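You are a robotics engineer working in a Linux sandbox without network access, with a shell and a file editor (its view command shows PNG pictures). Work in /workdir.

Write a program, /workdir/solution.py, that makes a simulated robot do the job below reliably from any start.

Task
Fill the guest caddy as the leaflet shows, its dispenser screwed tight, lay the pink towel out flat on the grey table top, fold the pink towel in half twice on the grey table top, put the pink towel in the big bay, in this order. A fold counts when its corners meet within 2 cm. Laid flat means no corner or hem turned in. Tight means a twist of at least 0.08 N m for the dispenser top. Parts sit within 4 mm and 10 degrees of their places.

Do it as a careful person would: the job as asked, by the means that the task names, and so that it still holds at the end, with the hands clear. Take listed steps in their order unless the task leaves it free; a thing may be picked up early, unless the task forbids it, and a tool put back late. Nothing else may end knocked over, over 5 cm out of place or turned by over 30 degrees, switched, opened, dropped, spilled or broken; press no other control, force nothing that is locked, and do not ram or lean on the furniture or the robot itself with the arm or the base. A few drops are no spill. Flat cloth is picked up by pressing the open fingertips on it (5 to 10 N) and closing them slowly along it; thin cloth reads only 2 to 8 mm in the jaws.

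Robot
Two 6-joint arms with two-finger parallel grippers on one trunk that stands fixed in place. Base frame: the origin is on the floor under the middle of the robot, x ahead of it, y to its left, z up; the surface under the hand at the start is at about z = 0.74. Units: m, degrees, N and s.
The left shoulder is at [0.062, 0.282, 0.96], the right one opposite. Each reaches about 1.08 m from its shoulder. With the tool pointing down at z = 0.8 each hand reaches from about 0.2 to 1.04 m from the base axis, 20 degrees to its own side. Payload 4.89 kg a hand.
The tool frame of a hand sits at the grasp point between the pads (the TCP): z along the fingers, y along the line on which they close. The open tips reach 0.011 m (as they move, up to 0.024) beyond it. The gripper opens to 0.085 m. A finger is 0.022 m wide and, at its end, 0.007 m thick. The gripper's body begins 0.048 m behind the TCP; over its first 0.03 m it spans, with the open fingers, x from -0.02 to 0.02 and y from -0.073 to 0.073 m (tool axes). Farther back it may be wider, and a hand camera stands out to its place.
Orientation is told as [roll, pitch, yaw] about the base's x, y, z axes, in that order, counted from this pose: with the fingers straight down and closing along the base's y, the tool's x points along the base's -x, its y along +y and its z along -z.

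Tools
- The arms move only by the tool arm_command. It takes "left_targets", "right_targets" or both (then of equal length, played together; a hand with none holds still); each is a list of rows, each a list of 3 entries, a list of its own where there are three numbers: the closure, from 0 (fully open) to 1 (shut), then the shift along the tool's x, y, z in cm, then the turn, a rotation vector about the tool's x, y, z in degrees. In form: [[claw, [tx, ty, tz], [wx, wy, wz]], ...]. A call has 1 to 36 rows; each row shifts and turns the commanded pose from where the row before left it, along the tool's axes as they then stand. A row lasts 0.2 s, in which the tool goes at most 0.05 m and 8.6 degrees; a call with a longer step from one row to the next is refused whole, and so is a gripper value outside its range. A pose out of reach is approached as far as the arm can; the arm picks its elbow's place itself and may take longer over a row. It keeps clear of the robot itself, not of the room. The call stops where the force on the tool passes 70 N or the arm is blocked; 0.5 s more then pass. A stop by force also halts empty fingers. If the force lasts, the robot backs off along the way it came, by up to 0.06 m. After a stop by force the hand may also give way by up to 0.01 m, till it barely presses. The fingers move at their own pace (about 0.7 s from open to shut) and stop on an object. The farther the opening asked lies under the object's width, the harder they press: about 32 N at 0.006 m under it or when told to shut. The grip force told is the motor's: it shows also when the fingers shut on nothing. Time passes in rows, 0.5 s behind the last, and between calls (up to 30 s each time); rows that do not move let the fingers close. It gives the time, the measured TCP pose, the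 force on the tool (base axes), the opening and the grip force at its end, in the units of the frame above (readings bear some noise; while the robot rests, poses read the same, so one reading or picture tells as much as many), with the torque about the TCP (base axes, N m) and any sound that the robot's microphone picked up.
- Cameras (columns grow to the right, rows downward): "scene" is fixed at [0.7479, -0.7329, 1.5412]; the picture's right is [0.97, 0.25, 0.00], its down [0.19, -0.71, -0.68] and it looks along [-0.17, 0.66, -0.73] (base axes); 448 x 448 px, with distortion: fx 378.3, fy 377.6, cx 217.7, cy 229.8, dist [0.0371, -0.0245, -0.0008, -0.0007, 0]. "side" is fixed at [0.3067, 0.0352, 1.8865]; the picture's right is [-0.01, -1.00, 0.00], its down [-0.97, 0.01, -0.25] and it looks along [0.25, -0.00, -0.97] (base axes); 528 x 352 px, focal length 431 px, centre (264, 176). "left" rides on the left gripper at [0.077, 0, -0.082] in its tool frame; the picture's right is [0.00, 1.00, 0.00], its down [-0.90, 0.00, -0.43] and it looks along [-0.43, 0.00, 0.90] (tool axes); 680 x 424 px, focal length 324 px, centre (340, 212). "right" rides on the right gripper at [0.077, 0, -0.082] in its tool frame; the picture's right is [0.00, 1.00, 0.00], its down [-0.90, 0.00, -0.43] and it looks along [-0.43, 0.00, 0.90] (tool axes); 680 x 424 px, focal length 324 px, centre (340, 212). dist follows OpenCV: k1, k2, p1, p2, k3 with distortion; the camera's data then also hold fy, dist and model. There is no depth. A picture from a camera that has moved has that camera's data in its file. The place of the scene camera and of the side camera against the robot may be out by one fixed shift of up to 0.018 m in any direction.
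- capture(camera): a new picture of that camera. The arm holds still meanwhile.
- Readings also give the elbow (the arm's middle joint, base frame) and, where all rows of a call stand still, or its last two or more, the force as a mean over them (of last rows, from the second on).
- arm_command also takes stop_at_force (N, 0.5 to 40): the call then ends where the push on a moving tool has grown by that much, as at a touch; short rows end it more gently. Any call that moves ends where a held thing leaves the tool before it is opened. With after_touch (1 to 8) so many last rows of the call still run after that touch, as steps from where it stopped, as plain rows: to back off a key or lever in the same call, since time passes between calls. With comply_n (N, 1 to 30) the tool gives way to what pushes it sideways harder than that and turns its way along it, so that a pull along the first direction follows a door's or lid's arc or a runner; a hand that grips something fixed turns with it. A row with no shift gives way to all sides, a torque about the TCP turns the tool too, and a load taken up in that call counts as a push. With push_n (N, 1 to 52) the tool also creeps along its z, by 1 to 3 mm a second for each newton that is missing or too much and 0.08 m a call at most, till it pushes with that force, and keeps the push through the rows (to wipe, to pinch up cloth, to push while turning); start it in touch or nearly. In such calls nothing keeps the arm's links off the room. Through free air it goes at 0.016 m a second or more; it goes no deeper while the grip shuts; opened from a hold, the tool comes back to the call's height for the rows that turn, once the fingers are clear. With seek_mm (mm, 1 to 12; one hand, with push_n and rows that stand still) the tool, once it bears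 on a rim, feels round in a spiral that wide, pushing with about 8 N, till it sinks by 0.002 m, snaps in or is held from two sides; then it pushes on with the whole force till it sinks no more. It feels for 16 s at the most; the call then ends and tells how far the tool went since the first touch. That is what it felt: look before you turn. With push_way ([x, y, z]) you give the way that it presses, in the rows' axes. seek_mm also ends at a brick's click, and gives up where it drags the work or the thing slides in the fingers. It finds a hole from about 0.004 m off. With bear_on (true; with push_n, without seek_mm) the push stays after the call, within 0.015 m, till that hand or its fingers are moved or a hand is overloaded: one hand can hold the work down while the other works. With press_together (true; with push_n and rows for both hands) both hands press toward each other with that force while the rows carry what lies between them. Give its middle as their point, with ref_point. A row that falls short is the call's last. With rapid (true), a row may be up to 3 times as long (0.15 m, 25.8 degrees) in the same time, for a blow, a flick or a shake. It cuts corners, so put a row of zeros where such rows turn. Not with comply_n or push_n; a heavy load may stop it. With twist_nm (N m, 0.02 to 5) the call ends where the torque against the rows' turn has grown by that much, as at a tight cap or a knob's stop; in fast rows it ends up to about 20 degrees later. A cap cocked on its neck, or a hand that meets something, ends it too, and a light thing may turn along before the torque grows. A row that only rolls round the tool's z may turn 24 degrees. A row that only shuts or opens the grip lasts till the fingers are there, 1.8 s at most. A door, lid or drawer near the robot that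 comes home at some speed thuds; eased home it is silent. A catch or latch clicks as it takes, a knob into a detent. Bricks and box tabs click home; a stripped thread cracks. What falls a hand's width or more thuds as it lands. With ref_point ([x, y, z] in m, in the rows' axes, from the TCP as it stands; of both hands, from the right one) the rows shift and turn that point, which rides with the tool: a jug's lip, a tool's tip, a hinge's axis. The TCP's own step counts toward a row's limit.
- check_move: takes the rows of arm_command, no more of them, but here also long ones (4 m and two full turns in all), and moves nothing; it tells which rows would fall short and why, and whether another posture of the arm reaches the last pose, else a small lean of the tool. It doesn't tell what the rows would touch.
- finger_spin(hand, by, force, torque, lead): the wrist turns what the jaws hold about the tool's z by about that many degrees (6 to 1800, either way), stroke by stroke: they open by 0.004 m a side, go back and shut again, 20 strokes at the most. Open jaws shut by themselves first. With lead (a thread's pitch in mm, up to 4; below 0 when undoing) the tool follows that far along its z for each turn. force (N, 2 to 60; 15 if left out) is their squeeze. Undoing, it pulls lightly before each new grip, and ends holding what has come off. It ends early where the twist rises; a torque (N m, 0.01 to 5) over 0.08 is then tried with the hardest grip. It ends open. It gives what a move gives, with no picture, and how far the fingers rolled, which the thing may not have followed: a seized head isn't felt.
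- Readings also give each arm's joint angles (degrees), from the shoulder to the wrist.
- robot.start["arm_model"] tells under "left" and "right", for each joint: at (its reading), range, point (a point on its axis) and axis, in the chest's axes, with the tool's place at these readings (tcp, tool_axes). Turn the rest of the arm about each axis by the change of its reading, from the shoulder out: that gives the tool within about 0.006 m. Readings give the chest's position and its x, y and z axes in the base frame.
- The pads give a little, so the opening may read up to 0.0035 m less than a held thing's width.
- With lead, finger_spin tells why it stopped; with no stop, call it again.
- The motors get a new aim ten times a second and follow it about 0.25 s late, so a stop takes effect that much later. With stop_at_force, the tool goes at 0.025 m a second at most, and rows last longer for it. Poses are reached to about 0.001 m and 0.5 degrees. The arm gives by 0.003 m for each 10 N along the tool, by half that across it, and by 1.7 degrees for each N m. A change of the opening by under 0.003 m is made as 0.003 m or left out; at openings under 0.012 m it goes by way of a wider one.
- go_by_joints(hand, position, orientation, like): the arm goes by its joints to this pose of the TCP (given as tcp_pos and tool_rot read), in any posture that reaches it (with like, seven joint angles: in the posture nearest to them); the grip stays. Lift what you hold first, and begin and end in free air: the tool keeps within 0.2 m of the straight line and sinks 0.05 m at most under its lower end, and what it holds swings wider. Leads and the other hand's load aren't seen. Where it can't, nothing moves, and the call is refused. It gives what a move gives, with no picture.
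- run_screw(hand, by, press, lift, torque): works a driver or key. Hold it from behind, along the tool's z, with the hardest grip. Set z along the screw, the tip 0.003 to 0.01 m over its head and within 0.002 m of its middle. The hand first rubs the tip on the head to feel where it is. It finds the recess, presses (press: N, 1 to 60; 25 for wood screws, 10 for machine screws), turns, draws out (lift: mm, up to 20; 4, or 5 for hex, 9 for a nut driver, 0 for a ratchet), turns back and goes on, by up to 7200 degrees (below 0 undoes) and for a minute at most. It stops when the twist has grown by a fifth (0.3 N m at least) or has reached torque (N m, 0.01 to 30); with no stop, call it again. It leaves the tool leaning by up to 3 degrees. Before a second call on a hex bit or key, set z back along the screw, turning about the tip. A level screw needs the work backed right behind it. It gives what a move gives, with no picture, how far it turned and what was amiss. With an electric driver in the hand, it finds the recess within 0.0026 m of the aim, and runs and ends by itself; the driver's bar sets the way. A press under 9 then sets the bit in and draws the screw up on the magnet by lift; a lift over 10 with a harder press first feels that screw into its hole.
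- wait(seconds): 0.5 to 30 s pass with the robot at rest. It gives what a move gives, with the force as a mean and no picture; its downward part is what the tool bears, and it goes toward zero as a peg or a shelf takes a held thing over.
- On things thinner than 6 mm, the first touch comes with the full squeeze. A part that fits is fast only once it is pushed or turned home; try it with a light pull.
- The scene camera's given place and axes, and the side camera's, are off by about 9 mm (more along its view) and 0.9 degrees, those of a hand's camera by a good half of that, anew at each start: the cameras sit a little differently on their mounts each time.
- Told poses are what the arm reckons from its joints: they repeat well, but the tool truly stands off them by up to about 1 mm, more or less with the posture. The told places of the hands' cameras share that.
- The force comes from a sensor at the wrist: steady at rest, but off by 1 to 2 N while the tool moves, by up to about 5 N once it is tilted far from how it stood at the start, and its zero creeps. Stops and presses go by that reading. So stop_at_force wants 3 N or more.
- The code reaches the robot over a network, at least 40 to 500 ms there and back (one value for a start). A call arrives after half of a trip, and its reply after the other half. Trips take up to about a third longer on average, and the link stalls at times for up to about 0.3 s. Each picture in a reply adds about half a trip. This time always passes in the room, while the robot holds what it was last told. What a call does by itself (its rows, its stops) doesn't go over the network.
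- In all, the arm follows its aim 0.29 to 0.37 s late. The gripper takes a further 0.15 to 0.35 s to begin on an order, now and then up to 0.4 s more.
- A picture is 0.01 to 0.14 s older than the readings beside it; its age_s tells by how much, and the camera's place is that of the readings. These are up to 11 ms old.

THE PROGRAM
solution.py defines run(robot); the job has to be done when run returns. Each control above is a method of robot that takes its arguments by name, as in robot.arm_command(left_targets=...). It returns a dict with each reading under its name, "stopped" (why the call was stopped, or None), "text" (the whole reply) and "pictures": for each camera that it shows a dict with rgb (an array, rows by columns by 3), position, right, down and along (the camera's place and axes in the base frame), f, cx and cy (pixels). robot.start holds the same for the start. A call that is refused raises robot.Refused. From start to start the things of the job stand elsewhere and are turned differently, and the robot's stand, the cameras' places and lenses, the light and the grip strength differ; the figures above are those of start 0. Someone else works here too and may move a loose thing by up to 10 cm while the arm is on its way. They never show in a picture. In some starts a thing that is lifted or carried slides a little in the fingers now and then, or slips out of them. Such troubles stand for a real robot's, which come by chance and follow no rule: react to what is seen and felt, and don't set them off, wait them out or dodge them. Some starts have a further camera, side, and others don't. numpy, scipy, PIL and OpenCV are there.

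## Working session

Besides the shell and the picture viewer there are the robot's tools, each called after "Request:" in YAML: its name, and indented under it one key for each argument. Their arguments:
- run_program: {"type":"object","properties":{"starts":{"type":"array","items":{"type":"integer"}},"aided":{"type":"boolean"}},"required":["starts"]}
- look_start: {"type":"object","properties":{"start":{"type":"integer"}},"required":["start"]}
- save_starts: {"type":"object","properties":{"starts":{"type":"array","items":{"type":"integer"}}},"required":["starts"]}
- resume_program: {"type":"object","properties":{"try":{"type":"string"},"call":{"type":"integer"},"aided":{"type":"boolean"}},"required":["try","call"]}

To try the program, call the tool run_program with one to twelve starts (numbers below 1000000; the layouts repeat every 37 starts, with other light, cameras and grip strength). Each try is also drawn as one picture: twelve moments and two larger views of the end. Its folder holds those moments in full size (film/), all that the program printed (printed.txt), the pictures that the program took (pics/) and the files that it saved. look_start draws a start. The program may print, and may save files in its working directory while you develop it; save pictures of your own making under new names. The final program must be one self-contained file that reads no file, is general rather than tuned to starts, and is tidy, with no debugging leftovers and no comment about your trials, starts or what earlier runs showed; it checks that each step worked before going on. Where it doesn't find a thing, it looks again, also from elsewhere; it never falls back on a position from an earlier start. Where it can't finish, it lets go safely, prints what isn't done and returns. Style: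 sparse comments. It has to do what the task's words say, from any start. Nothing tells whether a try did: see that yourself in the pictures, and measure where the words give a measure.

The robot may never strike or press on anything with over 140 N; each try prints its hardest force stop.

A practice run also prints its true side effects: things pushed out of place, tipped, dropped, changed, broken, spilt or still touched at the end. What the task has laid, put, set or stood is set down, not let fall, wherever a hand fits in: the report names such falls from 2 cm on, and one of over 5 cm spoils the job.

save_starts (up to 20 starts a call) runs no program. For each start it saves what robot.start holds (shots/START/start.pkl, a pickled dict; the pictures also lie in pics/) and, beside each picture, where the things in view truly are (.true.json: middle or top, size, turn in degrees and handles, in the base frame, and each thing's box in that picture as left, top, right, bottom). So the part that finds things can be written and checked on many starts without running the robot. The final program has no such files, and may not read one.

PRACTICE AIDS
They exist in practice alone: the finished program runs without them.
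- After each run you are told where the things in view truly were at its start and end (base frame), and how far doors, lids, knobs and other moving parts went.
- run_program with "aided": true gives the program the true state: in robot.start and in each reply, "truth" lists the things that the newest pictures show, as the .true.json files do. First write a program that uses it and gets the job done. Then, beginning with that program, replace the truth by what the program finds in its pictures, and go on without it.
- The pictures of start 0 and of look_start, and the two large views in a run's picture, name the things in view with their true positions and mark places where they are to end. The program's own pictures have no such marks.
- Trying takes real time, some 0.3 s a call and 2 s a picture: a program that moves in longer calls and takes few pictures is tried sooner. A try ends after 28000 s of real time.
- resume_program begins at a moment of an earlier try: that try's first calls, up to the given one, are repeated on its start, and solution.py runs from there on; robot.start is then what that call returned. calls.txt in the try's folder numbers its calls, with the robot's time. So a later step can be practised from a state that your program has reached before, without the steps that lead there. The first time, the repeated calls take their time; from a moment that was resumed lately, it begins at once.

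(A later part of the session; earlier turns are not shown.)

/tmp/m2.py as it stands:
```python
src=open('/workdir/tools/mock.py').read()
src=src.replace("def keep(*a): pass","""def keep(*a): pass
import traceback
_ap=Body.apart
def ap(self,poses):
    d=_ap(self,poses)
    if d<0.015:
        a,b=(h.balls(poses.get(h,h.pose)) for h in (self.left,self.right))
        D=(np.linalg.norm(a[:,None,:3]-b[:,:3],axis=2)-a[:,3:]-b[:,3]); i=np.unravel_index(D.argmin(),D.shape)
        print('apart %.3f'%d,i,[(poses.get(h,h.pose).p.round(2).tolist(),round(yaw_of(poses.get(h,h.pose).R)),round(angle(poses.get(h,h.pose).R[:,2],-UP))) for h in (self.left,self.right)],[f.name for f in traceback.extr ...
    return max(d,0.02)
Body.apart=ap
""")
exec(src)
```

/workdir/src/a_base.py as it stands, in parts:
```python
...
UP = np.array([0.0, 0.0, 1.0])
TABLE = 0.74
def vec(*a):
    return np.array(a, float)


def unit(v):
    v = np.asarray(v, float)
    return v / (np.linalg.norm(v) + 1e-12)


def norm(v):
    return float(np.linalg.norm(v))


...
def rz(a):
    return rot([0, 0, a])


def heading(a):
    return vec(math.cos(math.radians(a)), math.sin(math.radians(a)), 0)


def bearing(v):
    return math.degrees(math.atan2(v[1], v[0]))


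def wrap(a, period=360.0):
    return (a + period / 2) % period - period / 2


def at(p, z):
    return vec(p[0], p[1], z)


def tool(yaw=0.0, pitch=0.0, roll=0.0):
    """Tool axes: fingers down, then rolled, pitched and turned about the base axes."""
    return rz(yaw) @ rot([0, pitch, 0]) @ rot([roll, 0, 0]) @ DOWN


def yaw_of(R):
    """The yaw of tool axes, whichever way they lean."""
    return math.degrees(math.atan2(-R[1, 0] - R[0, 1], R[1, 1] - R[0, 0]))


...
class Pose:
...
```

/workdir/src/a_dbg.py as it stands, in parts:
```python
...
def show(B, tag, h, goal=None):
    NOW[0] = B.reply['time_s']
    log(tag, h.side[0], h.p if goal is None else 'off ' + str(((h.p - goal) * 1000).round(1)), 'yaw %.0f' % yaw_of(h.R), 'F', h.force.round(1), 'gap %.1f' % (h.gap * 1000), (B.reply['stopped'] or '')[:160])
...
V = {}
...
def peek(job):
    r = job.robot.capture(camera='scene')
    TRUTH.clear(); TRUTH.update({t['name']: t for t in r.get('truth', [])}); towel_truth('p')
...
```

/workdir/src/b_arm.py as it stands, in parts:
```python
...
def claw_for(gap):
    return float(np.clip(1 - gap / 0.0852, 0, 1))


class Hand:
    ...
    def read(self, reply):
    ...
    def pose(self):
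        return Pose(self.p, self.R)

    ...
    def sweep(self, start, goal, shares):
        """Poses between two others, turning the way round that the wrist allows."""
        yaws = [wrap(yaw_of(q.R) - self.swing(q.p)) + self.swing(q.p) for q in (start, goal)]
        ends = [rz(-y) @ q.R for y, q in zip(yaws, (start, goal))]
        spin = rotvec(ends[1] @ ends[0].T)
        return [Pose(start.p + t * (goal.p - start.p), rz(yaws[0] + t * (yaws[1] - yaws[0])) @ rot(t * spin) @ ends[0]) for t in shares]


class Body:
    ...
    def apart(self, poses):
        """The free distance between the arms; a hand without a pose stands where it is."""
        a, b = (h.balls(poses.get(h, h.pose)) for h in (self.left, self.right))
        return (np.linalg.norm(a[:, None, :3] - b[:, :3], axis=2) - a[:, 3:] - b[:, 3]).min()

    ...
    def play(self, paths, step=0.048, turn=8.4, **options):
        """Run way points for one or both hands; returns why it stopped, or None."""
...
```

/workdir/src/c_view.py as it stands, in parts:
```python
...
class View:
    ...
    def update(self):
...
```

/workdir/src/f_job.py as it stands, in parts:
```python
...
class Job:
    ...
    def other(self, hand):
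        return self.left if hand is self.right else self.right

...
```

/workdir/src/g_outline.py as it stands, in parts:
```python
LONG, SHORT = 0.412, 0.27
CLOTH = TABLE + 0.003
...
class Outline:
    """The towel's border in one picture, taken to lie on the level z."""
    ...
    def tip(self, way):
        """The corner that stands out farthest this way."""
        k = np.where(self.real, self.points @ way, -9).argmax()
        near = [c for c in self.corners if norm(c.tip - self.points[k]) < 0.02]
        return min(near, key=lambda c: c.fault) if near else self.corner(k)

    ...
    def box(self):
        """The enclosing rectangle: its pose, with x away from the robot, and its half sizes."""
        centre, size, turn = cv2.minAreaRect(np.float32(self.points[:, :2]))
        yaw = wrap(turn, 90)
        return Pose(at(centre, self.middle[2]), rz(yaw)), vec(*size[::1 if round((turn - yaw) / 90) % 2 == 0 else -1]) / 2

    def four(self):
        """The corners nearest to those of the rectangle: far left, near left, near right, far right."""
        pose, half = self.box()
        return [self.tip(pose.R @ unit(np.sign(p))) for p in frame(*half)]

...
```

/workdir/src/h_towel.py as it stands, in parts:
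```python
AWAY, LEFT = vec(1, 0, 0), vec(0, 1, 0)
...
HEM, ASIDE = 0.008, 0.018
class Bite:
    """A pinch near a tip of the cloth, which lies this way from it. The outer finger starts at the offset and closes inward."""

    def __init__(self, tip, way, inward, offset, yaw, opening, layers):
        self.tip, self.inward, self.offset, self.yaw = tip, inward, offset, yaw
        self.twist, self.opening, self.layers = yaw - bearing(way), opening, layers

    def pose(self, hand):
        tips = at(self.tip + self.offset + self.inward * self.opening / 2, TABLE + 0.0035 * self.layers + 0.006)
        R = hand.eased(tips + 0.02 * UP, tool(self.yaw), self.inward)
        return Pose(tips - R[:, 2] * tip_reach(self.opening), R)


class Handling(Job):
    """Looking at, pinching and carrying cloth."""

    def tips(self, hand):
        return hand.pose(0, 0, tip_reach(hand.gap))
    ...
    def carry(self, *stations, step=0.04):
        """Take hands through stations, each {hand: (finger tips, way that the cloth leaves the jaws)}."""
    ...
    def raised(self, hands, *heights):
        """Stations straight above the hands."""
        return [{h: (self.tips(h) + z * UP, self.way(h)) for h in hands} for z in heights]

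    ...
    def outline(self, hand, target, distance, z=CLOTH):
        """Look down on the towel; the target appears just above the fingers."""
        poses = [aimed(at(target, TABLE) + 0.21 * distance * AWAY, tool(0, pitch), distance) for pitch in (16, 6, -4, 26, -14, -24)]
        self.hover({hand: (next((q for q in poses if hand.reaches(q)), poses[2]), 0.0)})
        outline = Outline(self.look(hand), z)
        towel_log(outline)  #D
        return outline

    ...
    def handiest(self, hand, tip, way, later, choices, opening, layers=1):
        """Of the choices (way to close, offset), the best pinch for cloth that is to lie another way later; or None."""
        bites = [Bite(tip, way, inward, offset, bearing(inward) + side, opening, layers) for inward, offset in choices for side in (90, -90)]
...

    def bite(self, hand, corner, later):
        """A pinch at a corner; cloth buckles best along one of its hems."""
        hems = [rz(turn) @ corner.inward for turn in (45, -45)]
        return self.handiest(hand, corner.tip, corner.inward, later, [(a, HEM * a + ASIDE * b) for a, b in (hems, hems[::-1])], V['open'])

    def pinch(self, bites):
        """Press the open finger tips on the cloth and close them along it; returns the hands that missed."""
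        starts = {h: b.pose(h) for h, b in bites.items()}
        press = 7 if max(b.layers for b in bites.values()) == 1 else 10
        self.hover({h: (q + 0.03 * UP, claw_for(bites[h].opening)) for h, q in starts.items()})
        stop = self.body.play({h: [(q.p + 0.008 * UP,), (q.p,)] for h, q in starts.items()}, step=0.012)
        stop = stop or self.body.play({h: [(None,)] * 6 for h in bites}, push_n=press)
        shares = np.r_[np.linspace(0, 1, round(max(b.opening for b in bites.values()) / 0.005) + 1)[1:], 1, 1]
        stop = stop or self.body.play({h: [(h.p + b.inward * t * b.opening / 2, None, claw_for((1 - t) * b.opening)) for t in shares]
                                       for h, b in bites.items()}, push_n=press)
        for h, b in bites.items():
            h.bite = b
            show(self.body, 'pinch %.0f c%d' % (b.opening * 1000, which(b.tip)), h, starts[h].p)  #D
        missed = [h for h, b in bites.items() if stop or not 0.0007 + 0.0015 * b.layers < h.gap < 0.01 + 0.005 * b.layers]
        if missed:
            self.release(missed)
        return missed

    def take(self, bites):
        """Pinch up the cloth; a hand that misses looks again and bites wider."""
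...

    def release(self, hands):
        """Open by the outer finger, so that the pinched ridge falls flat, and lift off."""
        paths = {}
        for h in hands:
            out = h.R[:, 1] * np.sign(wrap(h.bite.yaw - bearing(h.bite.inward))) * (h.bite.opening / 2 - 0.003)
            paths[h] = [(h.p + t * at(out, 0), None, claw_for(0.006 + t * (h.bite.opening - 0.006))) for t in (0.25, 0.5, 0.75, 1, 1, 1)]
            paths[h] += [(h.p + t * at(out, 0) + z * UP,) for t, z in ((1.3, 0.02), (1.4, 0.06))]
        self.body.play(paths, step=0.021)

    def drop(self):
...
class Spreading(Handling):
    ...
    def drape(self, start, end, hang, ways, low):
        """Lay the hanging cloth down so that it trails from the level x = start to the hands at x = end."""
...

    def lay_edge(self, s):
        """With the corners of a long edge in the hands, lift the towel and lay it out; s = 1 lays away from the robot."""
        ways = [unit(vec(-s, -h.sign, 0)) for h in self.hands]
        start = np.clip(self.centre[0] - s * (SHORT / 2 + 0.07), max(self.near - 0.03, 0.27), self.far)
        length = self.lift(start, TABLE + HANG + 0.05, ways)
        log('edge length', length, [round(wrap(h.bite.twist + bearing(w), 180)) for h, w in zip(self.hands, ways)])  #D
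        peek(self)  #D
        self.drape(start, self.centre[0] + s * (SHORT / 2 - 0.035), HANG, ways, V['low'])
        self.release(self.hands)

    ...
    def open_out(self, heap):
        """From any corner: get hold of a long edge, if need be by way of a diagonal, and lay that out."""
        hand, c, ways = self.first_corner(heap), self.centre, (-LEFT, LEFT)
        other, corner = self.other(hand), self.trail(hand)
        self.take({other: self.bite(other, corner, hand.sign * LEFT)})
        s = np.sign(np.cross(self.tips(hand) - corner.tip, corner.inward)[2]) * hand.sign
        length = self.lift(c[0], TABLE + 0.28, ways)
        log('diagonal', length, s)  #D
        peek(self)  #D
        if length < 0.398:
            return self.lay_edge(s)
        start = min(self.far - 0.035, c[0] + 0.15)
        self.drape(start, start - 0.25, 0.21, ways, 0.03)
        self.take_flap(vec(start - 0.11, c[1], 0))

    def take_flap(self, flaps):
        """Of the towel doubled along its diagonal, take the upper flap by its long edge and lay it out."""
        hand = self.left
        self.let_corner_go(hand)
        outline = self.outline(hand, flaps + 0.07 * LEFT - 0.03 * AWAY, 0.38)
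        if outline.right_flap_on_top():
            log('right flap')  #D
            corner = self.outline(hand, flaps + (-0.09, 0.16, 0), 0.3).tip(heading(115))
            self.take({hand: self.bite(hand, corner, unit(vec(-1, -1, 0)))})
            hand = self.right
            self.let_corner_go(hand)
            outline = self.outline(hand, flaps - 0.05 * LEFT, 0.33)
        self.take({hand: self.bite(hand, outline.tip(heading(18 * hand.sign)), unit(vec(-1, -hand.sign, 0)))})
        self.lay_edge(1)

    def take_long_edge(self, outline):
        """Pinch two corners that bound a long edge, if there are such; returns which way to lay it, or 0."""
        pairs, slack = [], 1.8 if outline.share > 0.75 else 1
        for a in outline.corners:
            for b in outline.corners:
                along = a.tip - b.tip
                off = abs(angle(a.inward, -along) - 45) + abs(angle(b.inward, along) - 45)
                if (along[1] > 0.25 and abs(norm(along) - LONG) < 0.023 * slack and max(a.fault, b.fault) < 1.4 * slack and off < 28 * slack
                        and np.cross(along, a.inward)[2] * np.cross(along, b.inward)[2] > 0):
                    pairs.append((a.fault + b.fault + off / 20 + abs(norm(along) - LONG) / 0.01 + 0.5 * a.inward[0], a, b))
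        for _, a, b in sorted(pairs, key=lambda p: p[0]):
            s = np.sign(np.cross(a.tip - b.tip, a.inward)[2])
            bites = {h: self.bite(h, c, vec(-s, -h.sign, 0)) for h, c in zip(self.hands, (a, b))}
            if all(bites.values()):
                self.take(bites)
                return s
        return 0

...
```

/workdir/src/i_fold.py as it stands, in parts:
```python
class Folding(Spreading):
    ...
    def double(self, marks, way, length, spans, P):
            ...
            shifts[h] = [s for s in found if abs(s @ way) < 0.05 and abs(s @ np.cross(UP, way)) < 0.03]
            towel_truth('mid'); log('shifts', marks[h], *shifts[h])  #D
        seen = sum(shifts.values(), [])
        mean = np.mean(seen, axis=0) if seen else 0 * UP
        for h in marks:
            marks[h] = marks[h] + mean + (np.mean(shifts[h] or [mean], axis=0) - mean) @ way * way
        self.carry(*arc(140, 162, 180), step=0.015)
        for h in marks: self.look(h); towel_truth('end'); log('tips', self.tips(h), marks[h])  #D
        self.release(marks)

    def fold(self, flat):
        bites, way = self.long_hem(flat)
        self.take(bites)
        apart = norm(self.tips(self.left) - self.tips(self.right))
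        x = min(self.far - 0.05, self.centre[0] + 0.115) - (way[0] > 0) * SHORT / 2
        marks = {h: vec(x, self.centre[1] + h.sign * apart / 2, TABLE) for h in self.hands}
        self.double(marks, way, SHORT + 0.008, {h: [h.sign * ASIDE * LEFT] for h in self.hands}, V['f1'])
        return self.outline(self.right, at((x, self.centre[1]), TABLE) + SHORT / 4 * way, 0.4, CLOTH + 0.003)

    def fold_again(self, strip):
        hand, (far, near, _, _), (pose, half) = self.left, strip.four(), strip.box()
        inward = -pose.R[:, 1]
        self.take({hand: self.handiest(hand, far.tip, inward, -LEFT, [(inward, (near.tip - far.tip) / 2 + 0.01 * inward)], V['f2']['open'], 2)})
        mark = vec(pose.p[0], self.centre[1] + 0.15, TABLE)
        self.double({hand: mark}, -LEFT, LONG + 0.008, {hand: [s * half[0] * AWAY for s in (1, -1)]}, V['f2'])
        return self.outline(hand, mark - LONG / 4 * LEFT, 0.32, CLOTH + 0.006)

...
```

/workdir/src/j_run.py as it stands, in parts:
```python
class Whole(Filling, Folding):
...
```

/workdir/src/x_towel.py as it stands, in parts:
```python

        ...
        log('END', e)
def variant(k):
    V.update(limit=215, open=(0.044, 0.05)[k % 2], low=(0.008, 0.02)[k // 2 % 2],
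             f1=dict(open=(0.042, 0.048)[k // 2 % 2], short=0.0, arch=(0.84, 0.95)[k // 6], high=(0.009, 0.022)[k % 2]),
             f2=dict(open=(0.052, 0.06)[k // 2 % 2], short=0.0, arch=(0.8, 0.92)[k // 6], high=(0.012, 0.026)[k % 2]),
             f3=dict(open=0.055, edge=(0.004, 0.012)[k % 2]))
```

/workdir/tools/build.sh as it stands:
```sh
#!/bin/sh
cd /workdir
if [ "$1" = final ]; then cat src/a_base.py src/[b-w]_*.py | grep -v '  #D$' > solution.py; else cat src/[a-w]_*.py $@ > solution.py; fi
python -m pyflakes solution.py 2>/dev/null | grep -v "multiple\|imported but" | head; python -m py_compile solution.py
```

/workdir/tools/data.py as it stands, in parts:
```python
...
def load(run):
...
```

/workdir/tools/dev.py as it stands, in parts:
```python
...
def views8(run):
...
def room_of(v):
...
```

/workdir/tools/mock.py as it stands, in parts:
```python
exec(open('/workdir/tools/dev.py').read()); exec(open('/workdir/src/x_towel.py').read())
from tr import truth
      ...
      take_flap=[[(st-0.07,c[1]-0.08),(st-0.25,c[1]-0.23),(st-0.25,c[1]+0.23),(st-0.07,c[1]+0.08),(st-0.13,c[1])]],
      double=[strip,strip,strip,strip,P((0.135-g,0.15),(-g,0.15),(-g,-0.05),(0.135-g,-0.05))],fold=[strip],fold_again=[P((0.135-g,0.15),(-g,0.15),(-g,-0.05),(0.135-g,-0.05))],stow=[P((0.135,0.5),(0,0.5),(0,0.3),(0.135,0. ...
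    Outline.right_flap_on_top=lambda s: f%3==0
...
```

View /workdir/v/m.png

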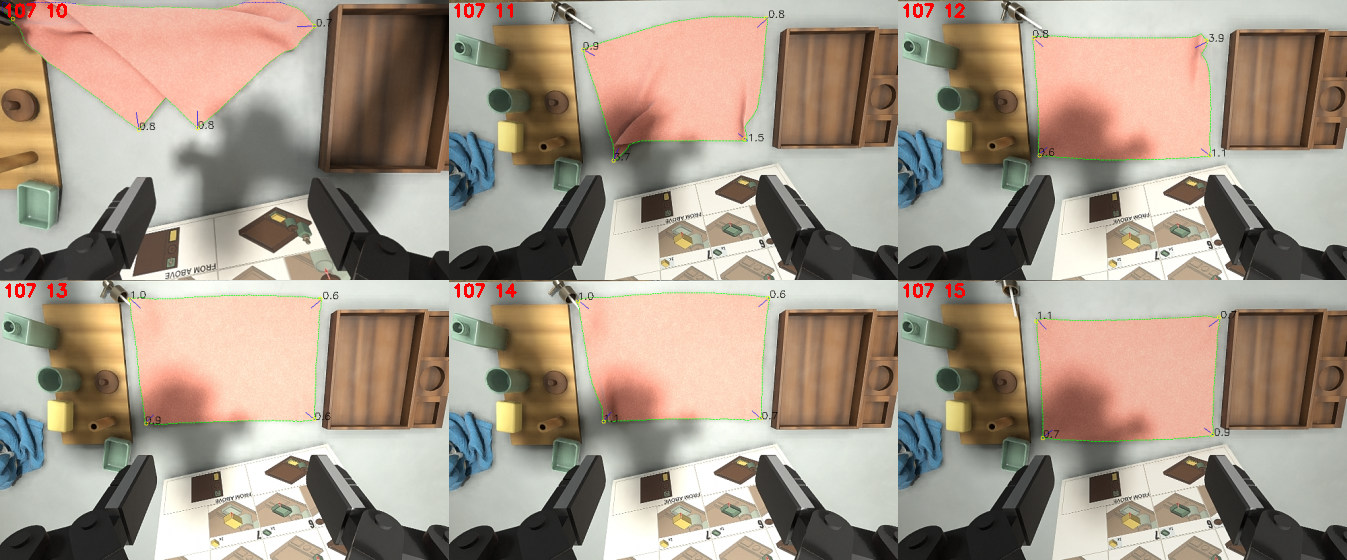

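```bash
cd /workdir; cat > /tmp/t54.py <<'E'
exec(open('/workdir/tools/t_outline.py').read().split("if __name__")[0])
V8=views8('021_start54'); v=[v for v in V8 if v.tag==18][0]
start=pickle.load(open('shots/17/start.pkl','rb'))
class R: pass
r=R(); r.start=start
def keep_start(*a): pass
J=Whole(r); J.room=room_of(v); V.update(open=0.05)
J.right.p,J.right.R=v.hand.p,v.hand.R; print(v.hand.p,yaw_of(v.hand.R))
J.left.p,J.left.R=vec(0.448,0.036,0.765),tool(55); J.left.claw=1; J.left.gap=0.006
print(J.body.apart({}))
o=Outline(v); c=o.tip(heading(-18)); b=J.bite(J.right,c,unit(vec(-1,1,0))); q=b.pose(J.right); print(c.tip,b.yaw,q.p)
for s in J.right.sweep(J.right.pose,q+0.03*UP,np.linspace(0,1,9)): print(s.p.round(3),round(yaw_of(s.R)),J.body.apart({J.right:Pose(at(s.p,0.88),s.R)}))
print(J.body.apart({J.right:q}))
E
python /tmp/t54.py
```

```text
[ 0.6462 -0.211   0.9659] 0.04307134318259686
0.20208427801721882
[ 0.64017562 -0.11933318  0.743     ] 46.88137914625051 [ 0.60378439 -0.10991624  0.77065455]
[ 0.646 -0.211  0.966] 0 0.1955300019221836
[ 0.641 -0.198  0.945] 6 0.18483932713406678
[ 0.636 -0.186  0.925] 12 0.17415022075468797
[ 0.63  -0.173  0.904] 18 0.15729144407364384
[ 0.625 -0.16   0.883] 23 0.1411718371400711
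[ 0.62  -0.148  0.863] 29 0.12586198405852658
[ 0.614 -0.135  0.842] 35 0.11142161706778073
[ 0.609 -0.123  0.821] 41 0.09789745600774752
[ 0.604 -0.11   0.801] 47 0.08532112928081792
0.06399644089628509
```

```bash
cd /workdir; cp -r src old/src_6; python - <<'E'
import re
p='src/h_towel.py'; s=open(p).read()
s=s.replace('''    """A pinch near a tip of the cloth, which lies this way from it. The outer finger starts at the offset and closes inward."""

    def __init__(self, tip, way, inward, offset, yaw, opening, layers):
        self.tip, self.inward, self.offset, self.yaw = tip, inward, offset, yaw
        self.twist, self.opening, self.layers = yaw - bearing(way), opening, layers

    def pose(self, hand):
        tips = at(self.tip + self.offset + self.inward * self.opening / 2, TABLE + 0.0035 * self.layers + 0.006)
''','''    """A pinch near a tip of the cloth, which lies this way from it.

    At a hem the outer finger starts at the offset and closes inward; with no offset both close on the tip itself.
    """

    def __init__(self, tip, way, inward, offset, yaw, opening, layers):
        self.tip, self.inward, self.offset, self.yaw = tip, inward, offset, yaw
        self.twist, self.opening, self.layers = yaw - bearing(way), opening, layers

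    @property
    def travel(self):
        return self.inward * self.opening / 2 * (self.offset is not None)

    def pose(self, hand):
        tips = at(self.tip + (0 if self.offset is None else self.offset) + self.travel, TABLE + 0.0035 * self.layers + 0.006)
''')
s=s.replace('''    def bite(self, hand, corner, later):
        """A pinch at a corner; cloth buckles best along one of its hems."""
        hems = [rz(turn) @ corner.inward for turn in (45, -45)]
        return self.handiest(hand, corner.tip, corner.inward, later, [(a, HEM * a + ASIDE * b) for a, b in (hems, hems[::-1])], V['open'])
''','''    def bite(self, hand, corner, later, partner=None):
        """A pinch at a corner. Cloth buckles best along a hem; the hem toward the partner corner is spared."""
        hems = [rz(turn) @ corner.inward for turn in (45, -45)]
        choices = [(a, HEM * a + ASIDE * b) for a, b in (hems, hems[::-1])]
        across = [] if partner is None else [min(choices, key=lambda c: c[0] @ (partner - corner.tip))]
        return (self.handiest(hand, corner.tip, corner.inward, later, across, V['open'])
                or self.handiest(hand, corner.tip, corner.inward, later, choices, V['open']))
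''')
s=s.replace("(h.p + b.inward * t * b.opening / 2, None, claw_for((1 - t) * b.opening))","(h.p + t * b.travel, None, claw_for((1 - t) * b.opening))")
s=s.replace('''            for h, b in bites.items():
                corners = self.outline(h, b.tip + 0.02 * AWAY, 0.28).corners
                b.tip = min([c.tip for c in corners if norm(c.tip - b.tip) < 0.04] or [b.tip], key=lambda p: norm(p - b.tip))
                b.opening, b.offset = min(b.opening + 0.009, 0.08), b.offset + 0.003 * b.inward
''','''            for h, b in bites.items():
                b.opening = min(b.opening + 0.009, 0.08)
                if b.offset is not None:
                    corners = self.outline(h, b.tip + 0.02 * AWAY, 0.28).corners
                    b.tip = min([c.tip for c in corners if norm(c.tip - b.tip) < 0.04] or [b.tip], key=lambda p: norm(p - b.tip))
                    b.offset = b.offset + 0.003 * b.inward
''')
s=s.replace('''    def release(self, hands):
        """Open by the outer finger, so that the pinched ridge falls flat, and lift off."""
        paths = {}
        for h in hands:
            out = h.R[:, 1] * np.sign(wrap(h.bite.yaw - bearing(h.bite.inward))) * (h.bite.opening / 2 - 0.003)
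            paths[h] = [(h.p + t * at(out, 0), None, claw_for(0.006 + t * (h.bite.opening - 0.006))) for t in (0.25, 0.5, 0.75, 1, 1, 1)]
            paths[h] += [(h.p + t * at(out, 0) + z * UP,) for t, z in ((1.3, 0.02), (1.4, 0.06))]
        self.body.play(paths, step=0.021)
''','''    def release(self, hands, press=0):
        """Open by the outer finger, so that the pinched ridge falls flat, and lift off."""
        paths = {}
        outs = {h: at(h.R[:, 1], 0) * np.sign(wrap(h.bite.yaw - bearing(h.bite.inward))) * (h.bite.opening / 2 - 0.003) for h in hands}
        if press:
            shares = np.r_[0, 0, 0, 0, np.linspace(0, 1, 9), 1, 1]
            self.body.play({h: [(h.p + t * outs[h], None, claw_for(0.006 + t * (h.bite.opening - 0.006)) if t else 1.0) for t in shares] for h in hands}, push_n=press)
            for h in hands: show(self.body, 'pressed', h)  #D
            self.body.play({h: [(h.p + 0.02 * UP,), (h.p + 0.06 * UP,)] for h in hands}, step=0.021)
            return
        for h, out in outs.items():
            paths[h] = [(h.p + t * out, None, claw_for(0.006 + t * (h.bite.opening - 0.006))) for t in (0.25, 0.5, 0.75, 1, 1, 1)]
            away = ((1.3, 0.02), (1.4, 0.06)) if h.bite.offset is not None else ((1.6, 0.004), (2.2, 0.012), (2.4, 0.06))
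            paths[h] += [(h.p + t * out + z * UP,) for t, z in away]
        self.body.play(paths, step=0.021)
''')
s=s.replace('''HANG, ways, V['low'])
        self.release(self.hands)''','''HANG, ways, 0.008)
        self.release(self.hands, V['press'])''')
s=s.replace("self.drape(start, start - 0.25, 0.21, ways, 0.03)","self.drape(start, start - 0.25, 0.21, ways, 0.045)")
s=s.replace('''            self.take({hand: self.bite(hand, corner, unit(vec(-1, -1, 0)))})''','''            self.take({hand: self.bite(hand, corner, unit(vec(-1, -1, 0)), corner.tip + heading(-70))})''')
s=s.replace('''        self.take({hand: self.bite(hand, outline.tip(heading(18 * hand.sign)), unit(vec(-1, -hand.sign, 0)))})
''','''        held = self.tips(self.other(hand))
        tips = [c for c in outline.corners if c.inward[0] < -0.6 and c.fault < 3] or [outline.tip(heading(18 * hand.sign))]
        corner = min(tips, key=lambda c: abs(norm(c.tip - held) - 0.36))
        self.take({hand: self.bite(hand, corner, unit(vec(-1, -hand.sign, 0)), held)})
''')
s=s.replace("bites = {h: self.bite(h, c, vec(-s, -h.sign, 0)) for h, c in zip(self.hands, (a, b))}","bites = {h: self.bite(h, c, vec(-s, -h.sign, 0), d.tip) for h, c, d in zip(self.hands, (a, b), (b, a))}")
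open(p,'w').write(s)

p='src/i_fold.py'; s=open(p).read()
s=s.replace("        self.release(marks)\n","        self.release(marks, P['press'])\n")
s=s.replace('''    def fold(self, flat):
        bites''','''    def lay_back(self, feet, way, hang, P):
        """Lay down cloth that hangs from its fold: the hems touch at the feet and trail this way."""
        drag = P['drag']
        path = ((-0.02, hang + 0.022), (0.012, hang - 0.003), (0.45 * hang + 0.4 * drag, 0.72 * hang), (0.8 * hang + 0.7 * drag, 0.36 * hang + 0.5 * P['low']),
                (hang + 0.8 * drag - 0.008, P['low'] + 0.002), (hang + drag, P['low']))
        self.carry(*[{h: (foot - way * d + z * UP, way) for h, foot in feet.items()} for d, z in path], step=0.015)
        peek(self)  #D

    def halve(self, bites, feet, way, length, P):
        """Pinch the cloth on its middle line, lift it till both halves hang, and lay them down together."""
        self.take(bites)
        hang = length / 2 - np.mean([b.opening for b in bites.values()]) / 2
        self.carry(*self.raised(bites, 0.015, 0.05, hang + 0.025), step=0.02)
        peek(self)  #D
        self.lay_back({h: at(self.tips(h) + ((foot - self.tips(h)) @ way) * way, TABLE) for h, foot in feet.items()}, way, hang, P)
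        self.release(bites)

    def fold(self, flat):
        P = V['f1']
        if P['mode'] == 'drape':
            return self.fold_drape(flat)
        far_left, near_left, near_right, far_right = (c.tip for c in flat.four())
        ends = ((far_left + near_left) / 2, (far_right + near_right) / 2)
        along = unit(ends[0] - ends[1])
        way = np.cross(UP, along)
        bites = {h: self.handiest(h, p - h.sign * ASIDE * along - P['bias'] * way, way, way, [(way, None)], P['open']) for h, p in zip(self.hands, ends)}
        foot = self.centre + (SHORT / 4 + P['drag']) * way
        self.halve(bites, {h: foot for h in self.hands}, way, SHORT, P)
        return self.outline(self.right, self.centre, 0.4, CLOTH + 0.003)

    def fold_again(self, strip):
        P = V['f2']
        if P['mode'] == 'drape':
            return self.fold_again_drape(strip)
        hand, (pose, half) = self.left, strip.box()
        way = pose.R[:, 1]
        middle = np.mean([c.tip for c in strip.four()], axis=0)
        middle = pose.p + ((middle - pose.p) @ way - P['bias']) * way
        self.halve({hand: self.handiest(hand, middle, way, way, [(way, None)], P['open'], 2)}, {hand: self.centre + (0.12 + P['drag']) * way}, way, LONG, P)
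        return self.outline(hand, at((pose.p[0], self.centre[1]), TABLE), 0.32, CLOTH + 0.006)

    def fold_drape(self, flat):
        bites''')
s=s.replace("    def fold_again(self, strip):\n        hand, (far","    def fold_again_drape(self, strip):\n        hand, (far")
open(p,'w').write(s)
p='src/x_towel.py'; s=open(p).read()
s=s[:s.index('def variant')]+'''def variant(k):
    V.update(limit=170, open=0.044, press=(0, 4)[k % 2],
             f1=dict(mode='drape' if k % 3 == 2 else 'mid', open=(0.042, 0.05)[k // 3 % 2], short=0.0, arch=0.84, high=0.006, press=(3, 6)[k // 6],
                     bias=0.0, drag=(0.01, 0.035)[k // 6], low=(0.007, 0.013)[k % 3 == 1]),
             f2=dict(mode='drape' if k % 3 == 1 else 'mid', open=(0.052, 0.062)[k // 3 % 2], short=0.0, arch=0.8, high=0.012, press=(3, 6)[k // 6],
                     bias=0.0, drag=(0.01, 0.04)[k // 6], low=(0.011, 0.019)[k % 3 == 2]),
             f3=dict(open=0.055, edge=(0.004, 0.012)[k % 2]))
'''
open(p,'w').write(s)
E
sed -i 's/double=\[strip/fold_drape=[strip],fold_again_drape=[P((0.135-g,0.15),(-g,0.15),(-g,-0.05),(0.135-g,-0.05))],double=[strip/' tools/mock.py
tools/build.sh src/x_towel.py; python /tmp/m2.py "[(9,0),(14,1),(16,2),(16,6),(3,7),(0,8),(15,9),(33,3)]"
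```

```text
  call 3 [('left', 'walls', -0.001), ('left', 'walls', -0.002), ('left', 'walls', -0.003)] 4
  call 4 [('left', 'walls', -0.001)] 1
start 9 [ 0.373 -0.16   0.74 ] 0.215 0.553 [-0.395  0.075]
  time 233.6999999999999 calls 77 9
  call 3 [('left', 'walls', -0.001), ('left', 'walls', -0.002), ('left', 'walls', -0.003)] 4
  call 4 [('left', 'walls', -0.001)] 1
start 14 [ 0.444 -0.16   0.74 ] 0.215 0.624 [-0.395  0.075]
  time 227.79999999999998 calls 74 9
  call 3 [('left', 'walls', -0.001), ('left', 'walls', -0.002), ('left', 'walls', -0.003)] 4
  call 4 [('left', 'walls', -0.001)] 1
start 16 [ 0.46 -0.16  0.74] 0.265 0.64 [-0.395  0.075]
  time 221.99999999999994 calls 72 9
  call 3 [('left', 'walls', -0.001), ('left', 'walls', -0.002), ('left', 'walls', -0.003)] 4
  call 4 [('left', 'walls', -0.001)] 1
start 16 [ 0.46 -0.16  0.74] 0.265 0.64 [-0.395  0.075]
  time 236.99999999999991 calls 78 9
  call 3 [('left', 'walls', -0.001), ('left', 'walls', -0.002), ('left', 'walls', -0.003)] 4
  call 4 [('left', 'walls', -0.001)] 1
start 3 [ 0.484 -0.06   0.74 ] 0.265 0.664 [-0.295  0.175]
  time 233.39999999999998 calls 74 9
  call 3 [('left', 'walls', -0.001), ('left', 'walls', -0.002), ('left', 'walls', -0.003)] 4
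  call 4 [('left', 'walls', -0.001)] 1
start 0 [ 0.542 -0.16   0.74 ] 0.315 0.769 [-0.395  0.075]
  time 224.29999999999993 calls 73 9
  call 3 [('left', 'walls', -0.001), ('left', 'walls', -0.002), ('left', 'walls', -0.003)] 4
  call 4 [('left', 'walls', -0.001)] 1
start 15 [ 0.594 -0.11   0.74 ] 0.415 0.774 [-0.344  0.125]
  time 243.3999999999999 calls 80 9
  call 3 [('left', 'walls', -0.001), ('left', 'walls', -0.002), ('left', 'walls', -0.003)] 4
  call 4 [('left', 'walls', -0.002)] 1
start 33 [ 0.586 -0.111  0.74 ] 0.415 0.766 [-0.346  0.124]
  time 240.29999999999995 calls 79 9
```

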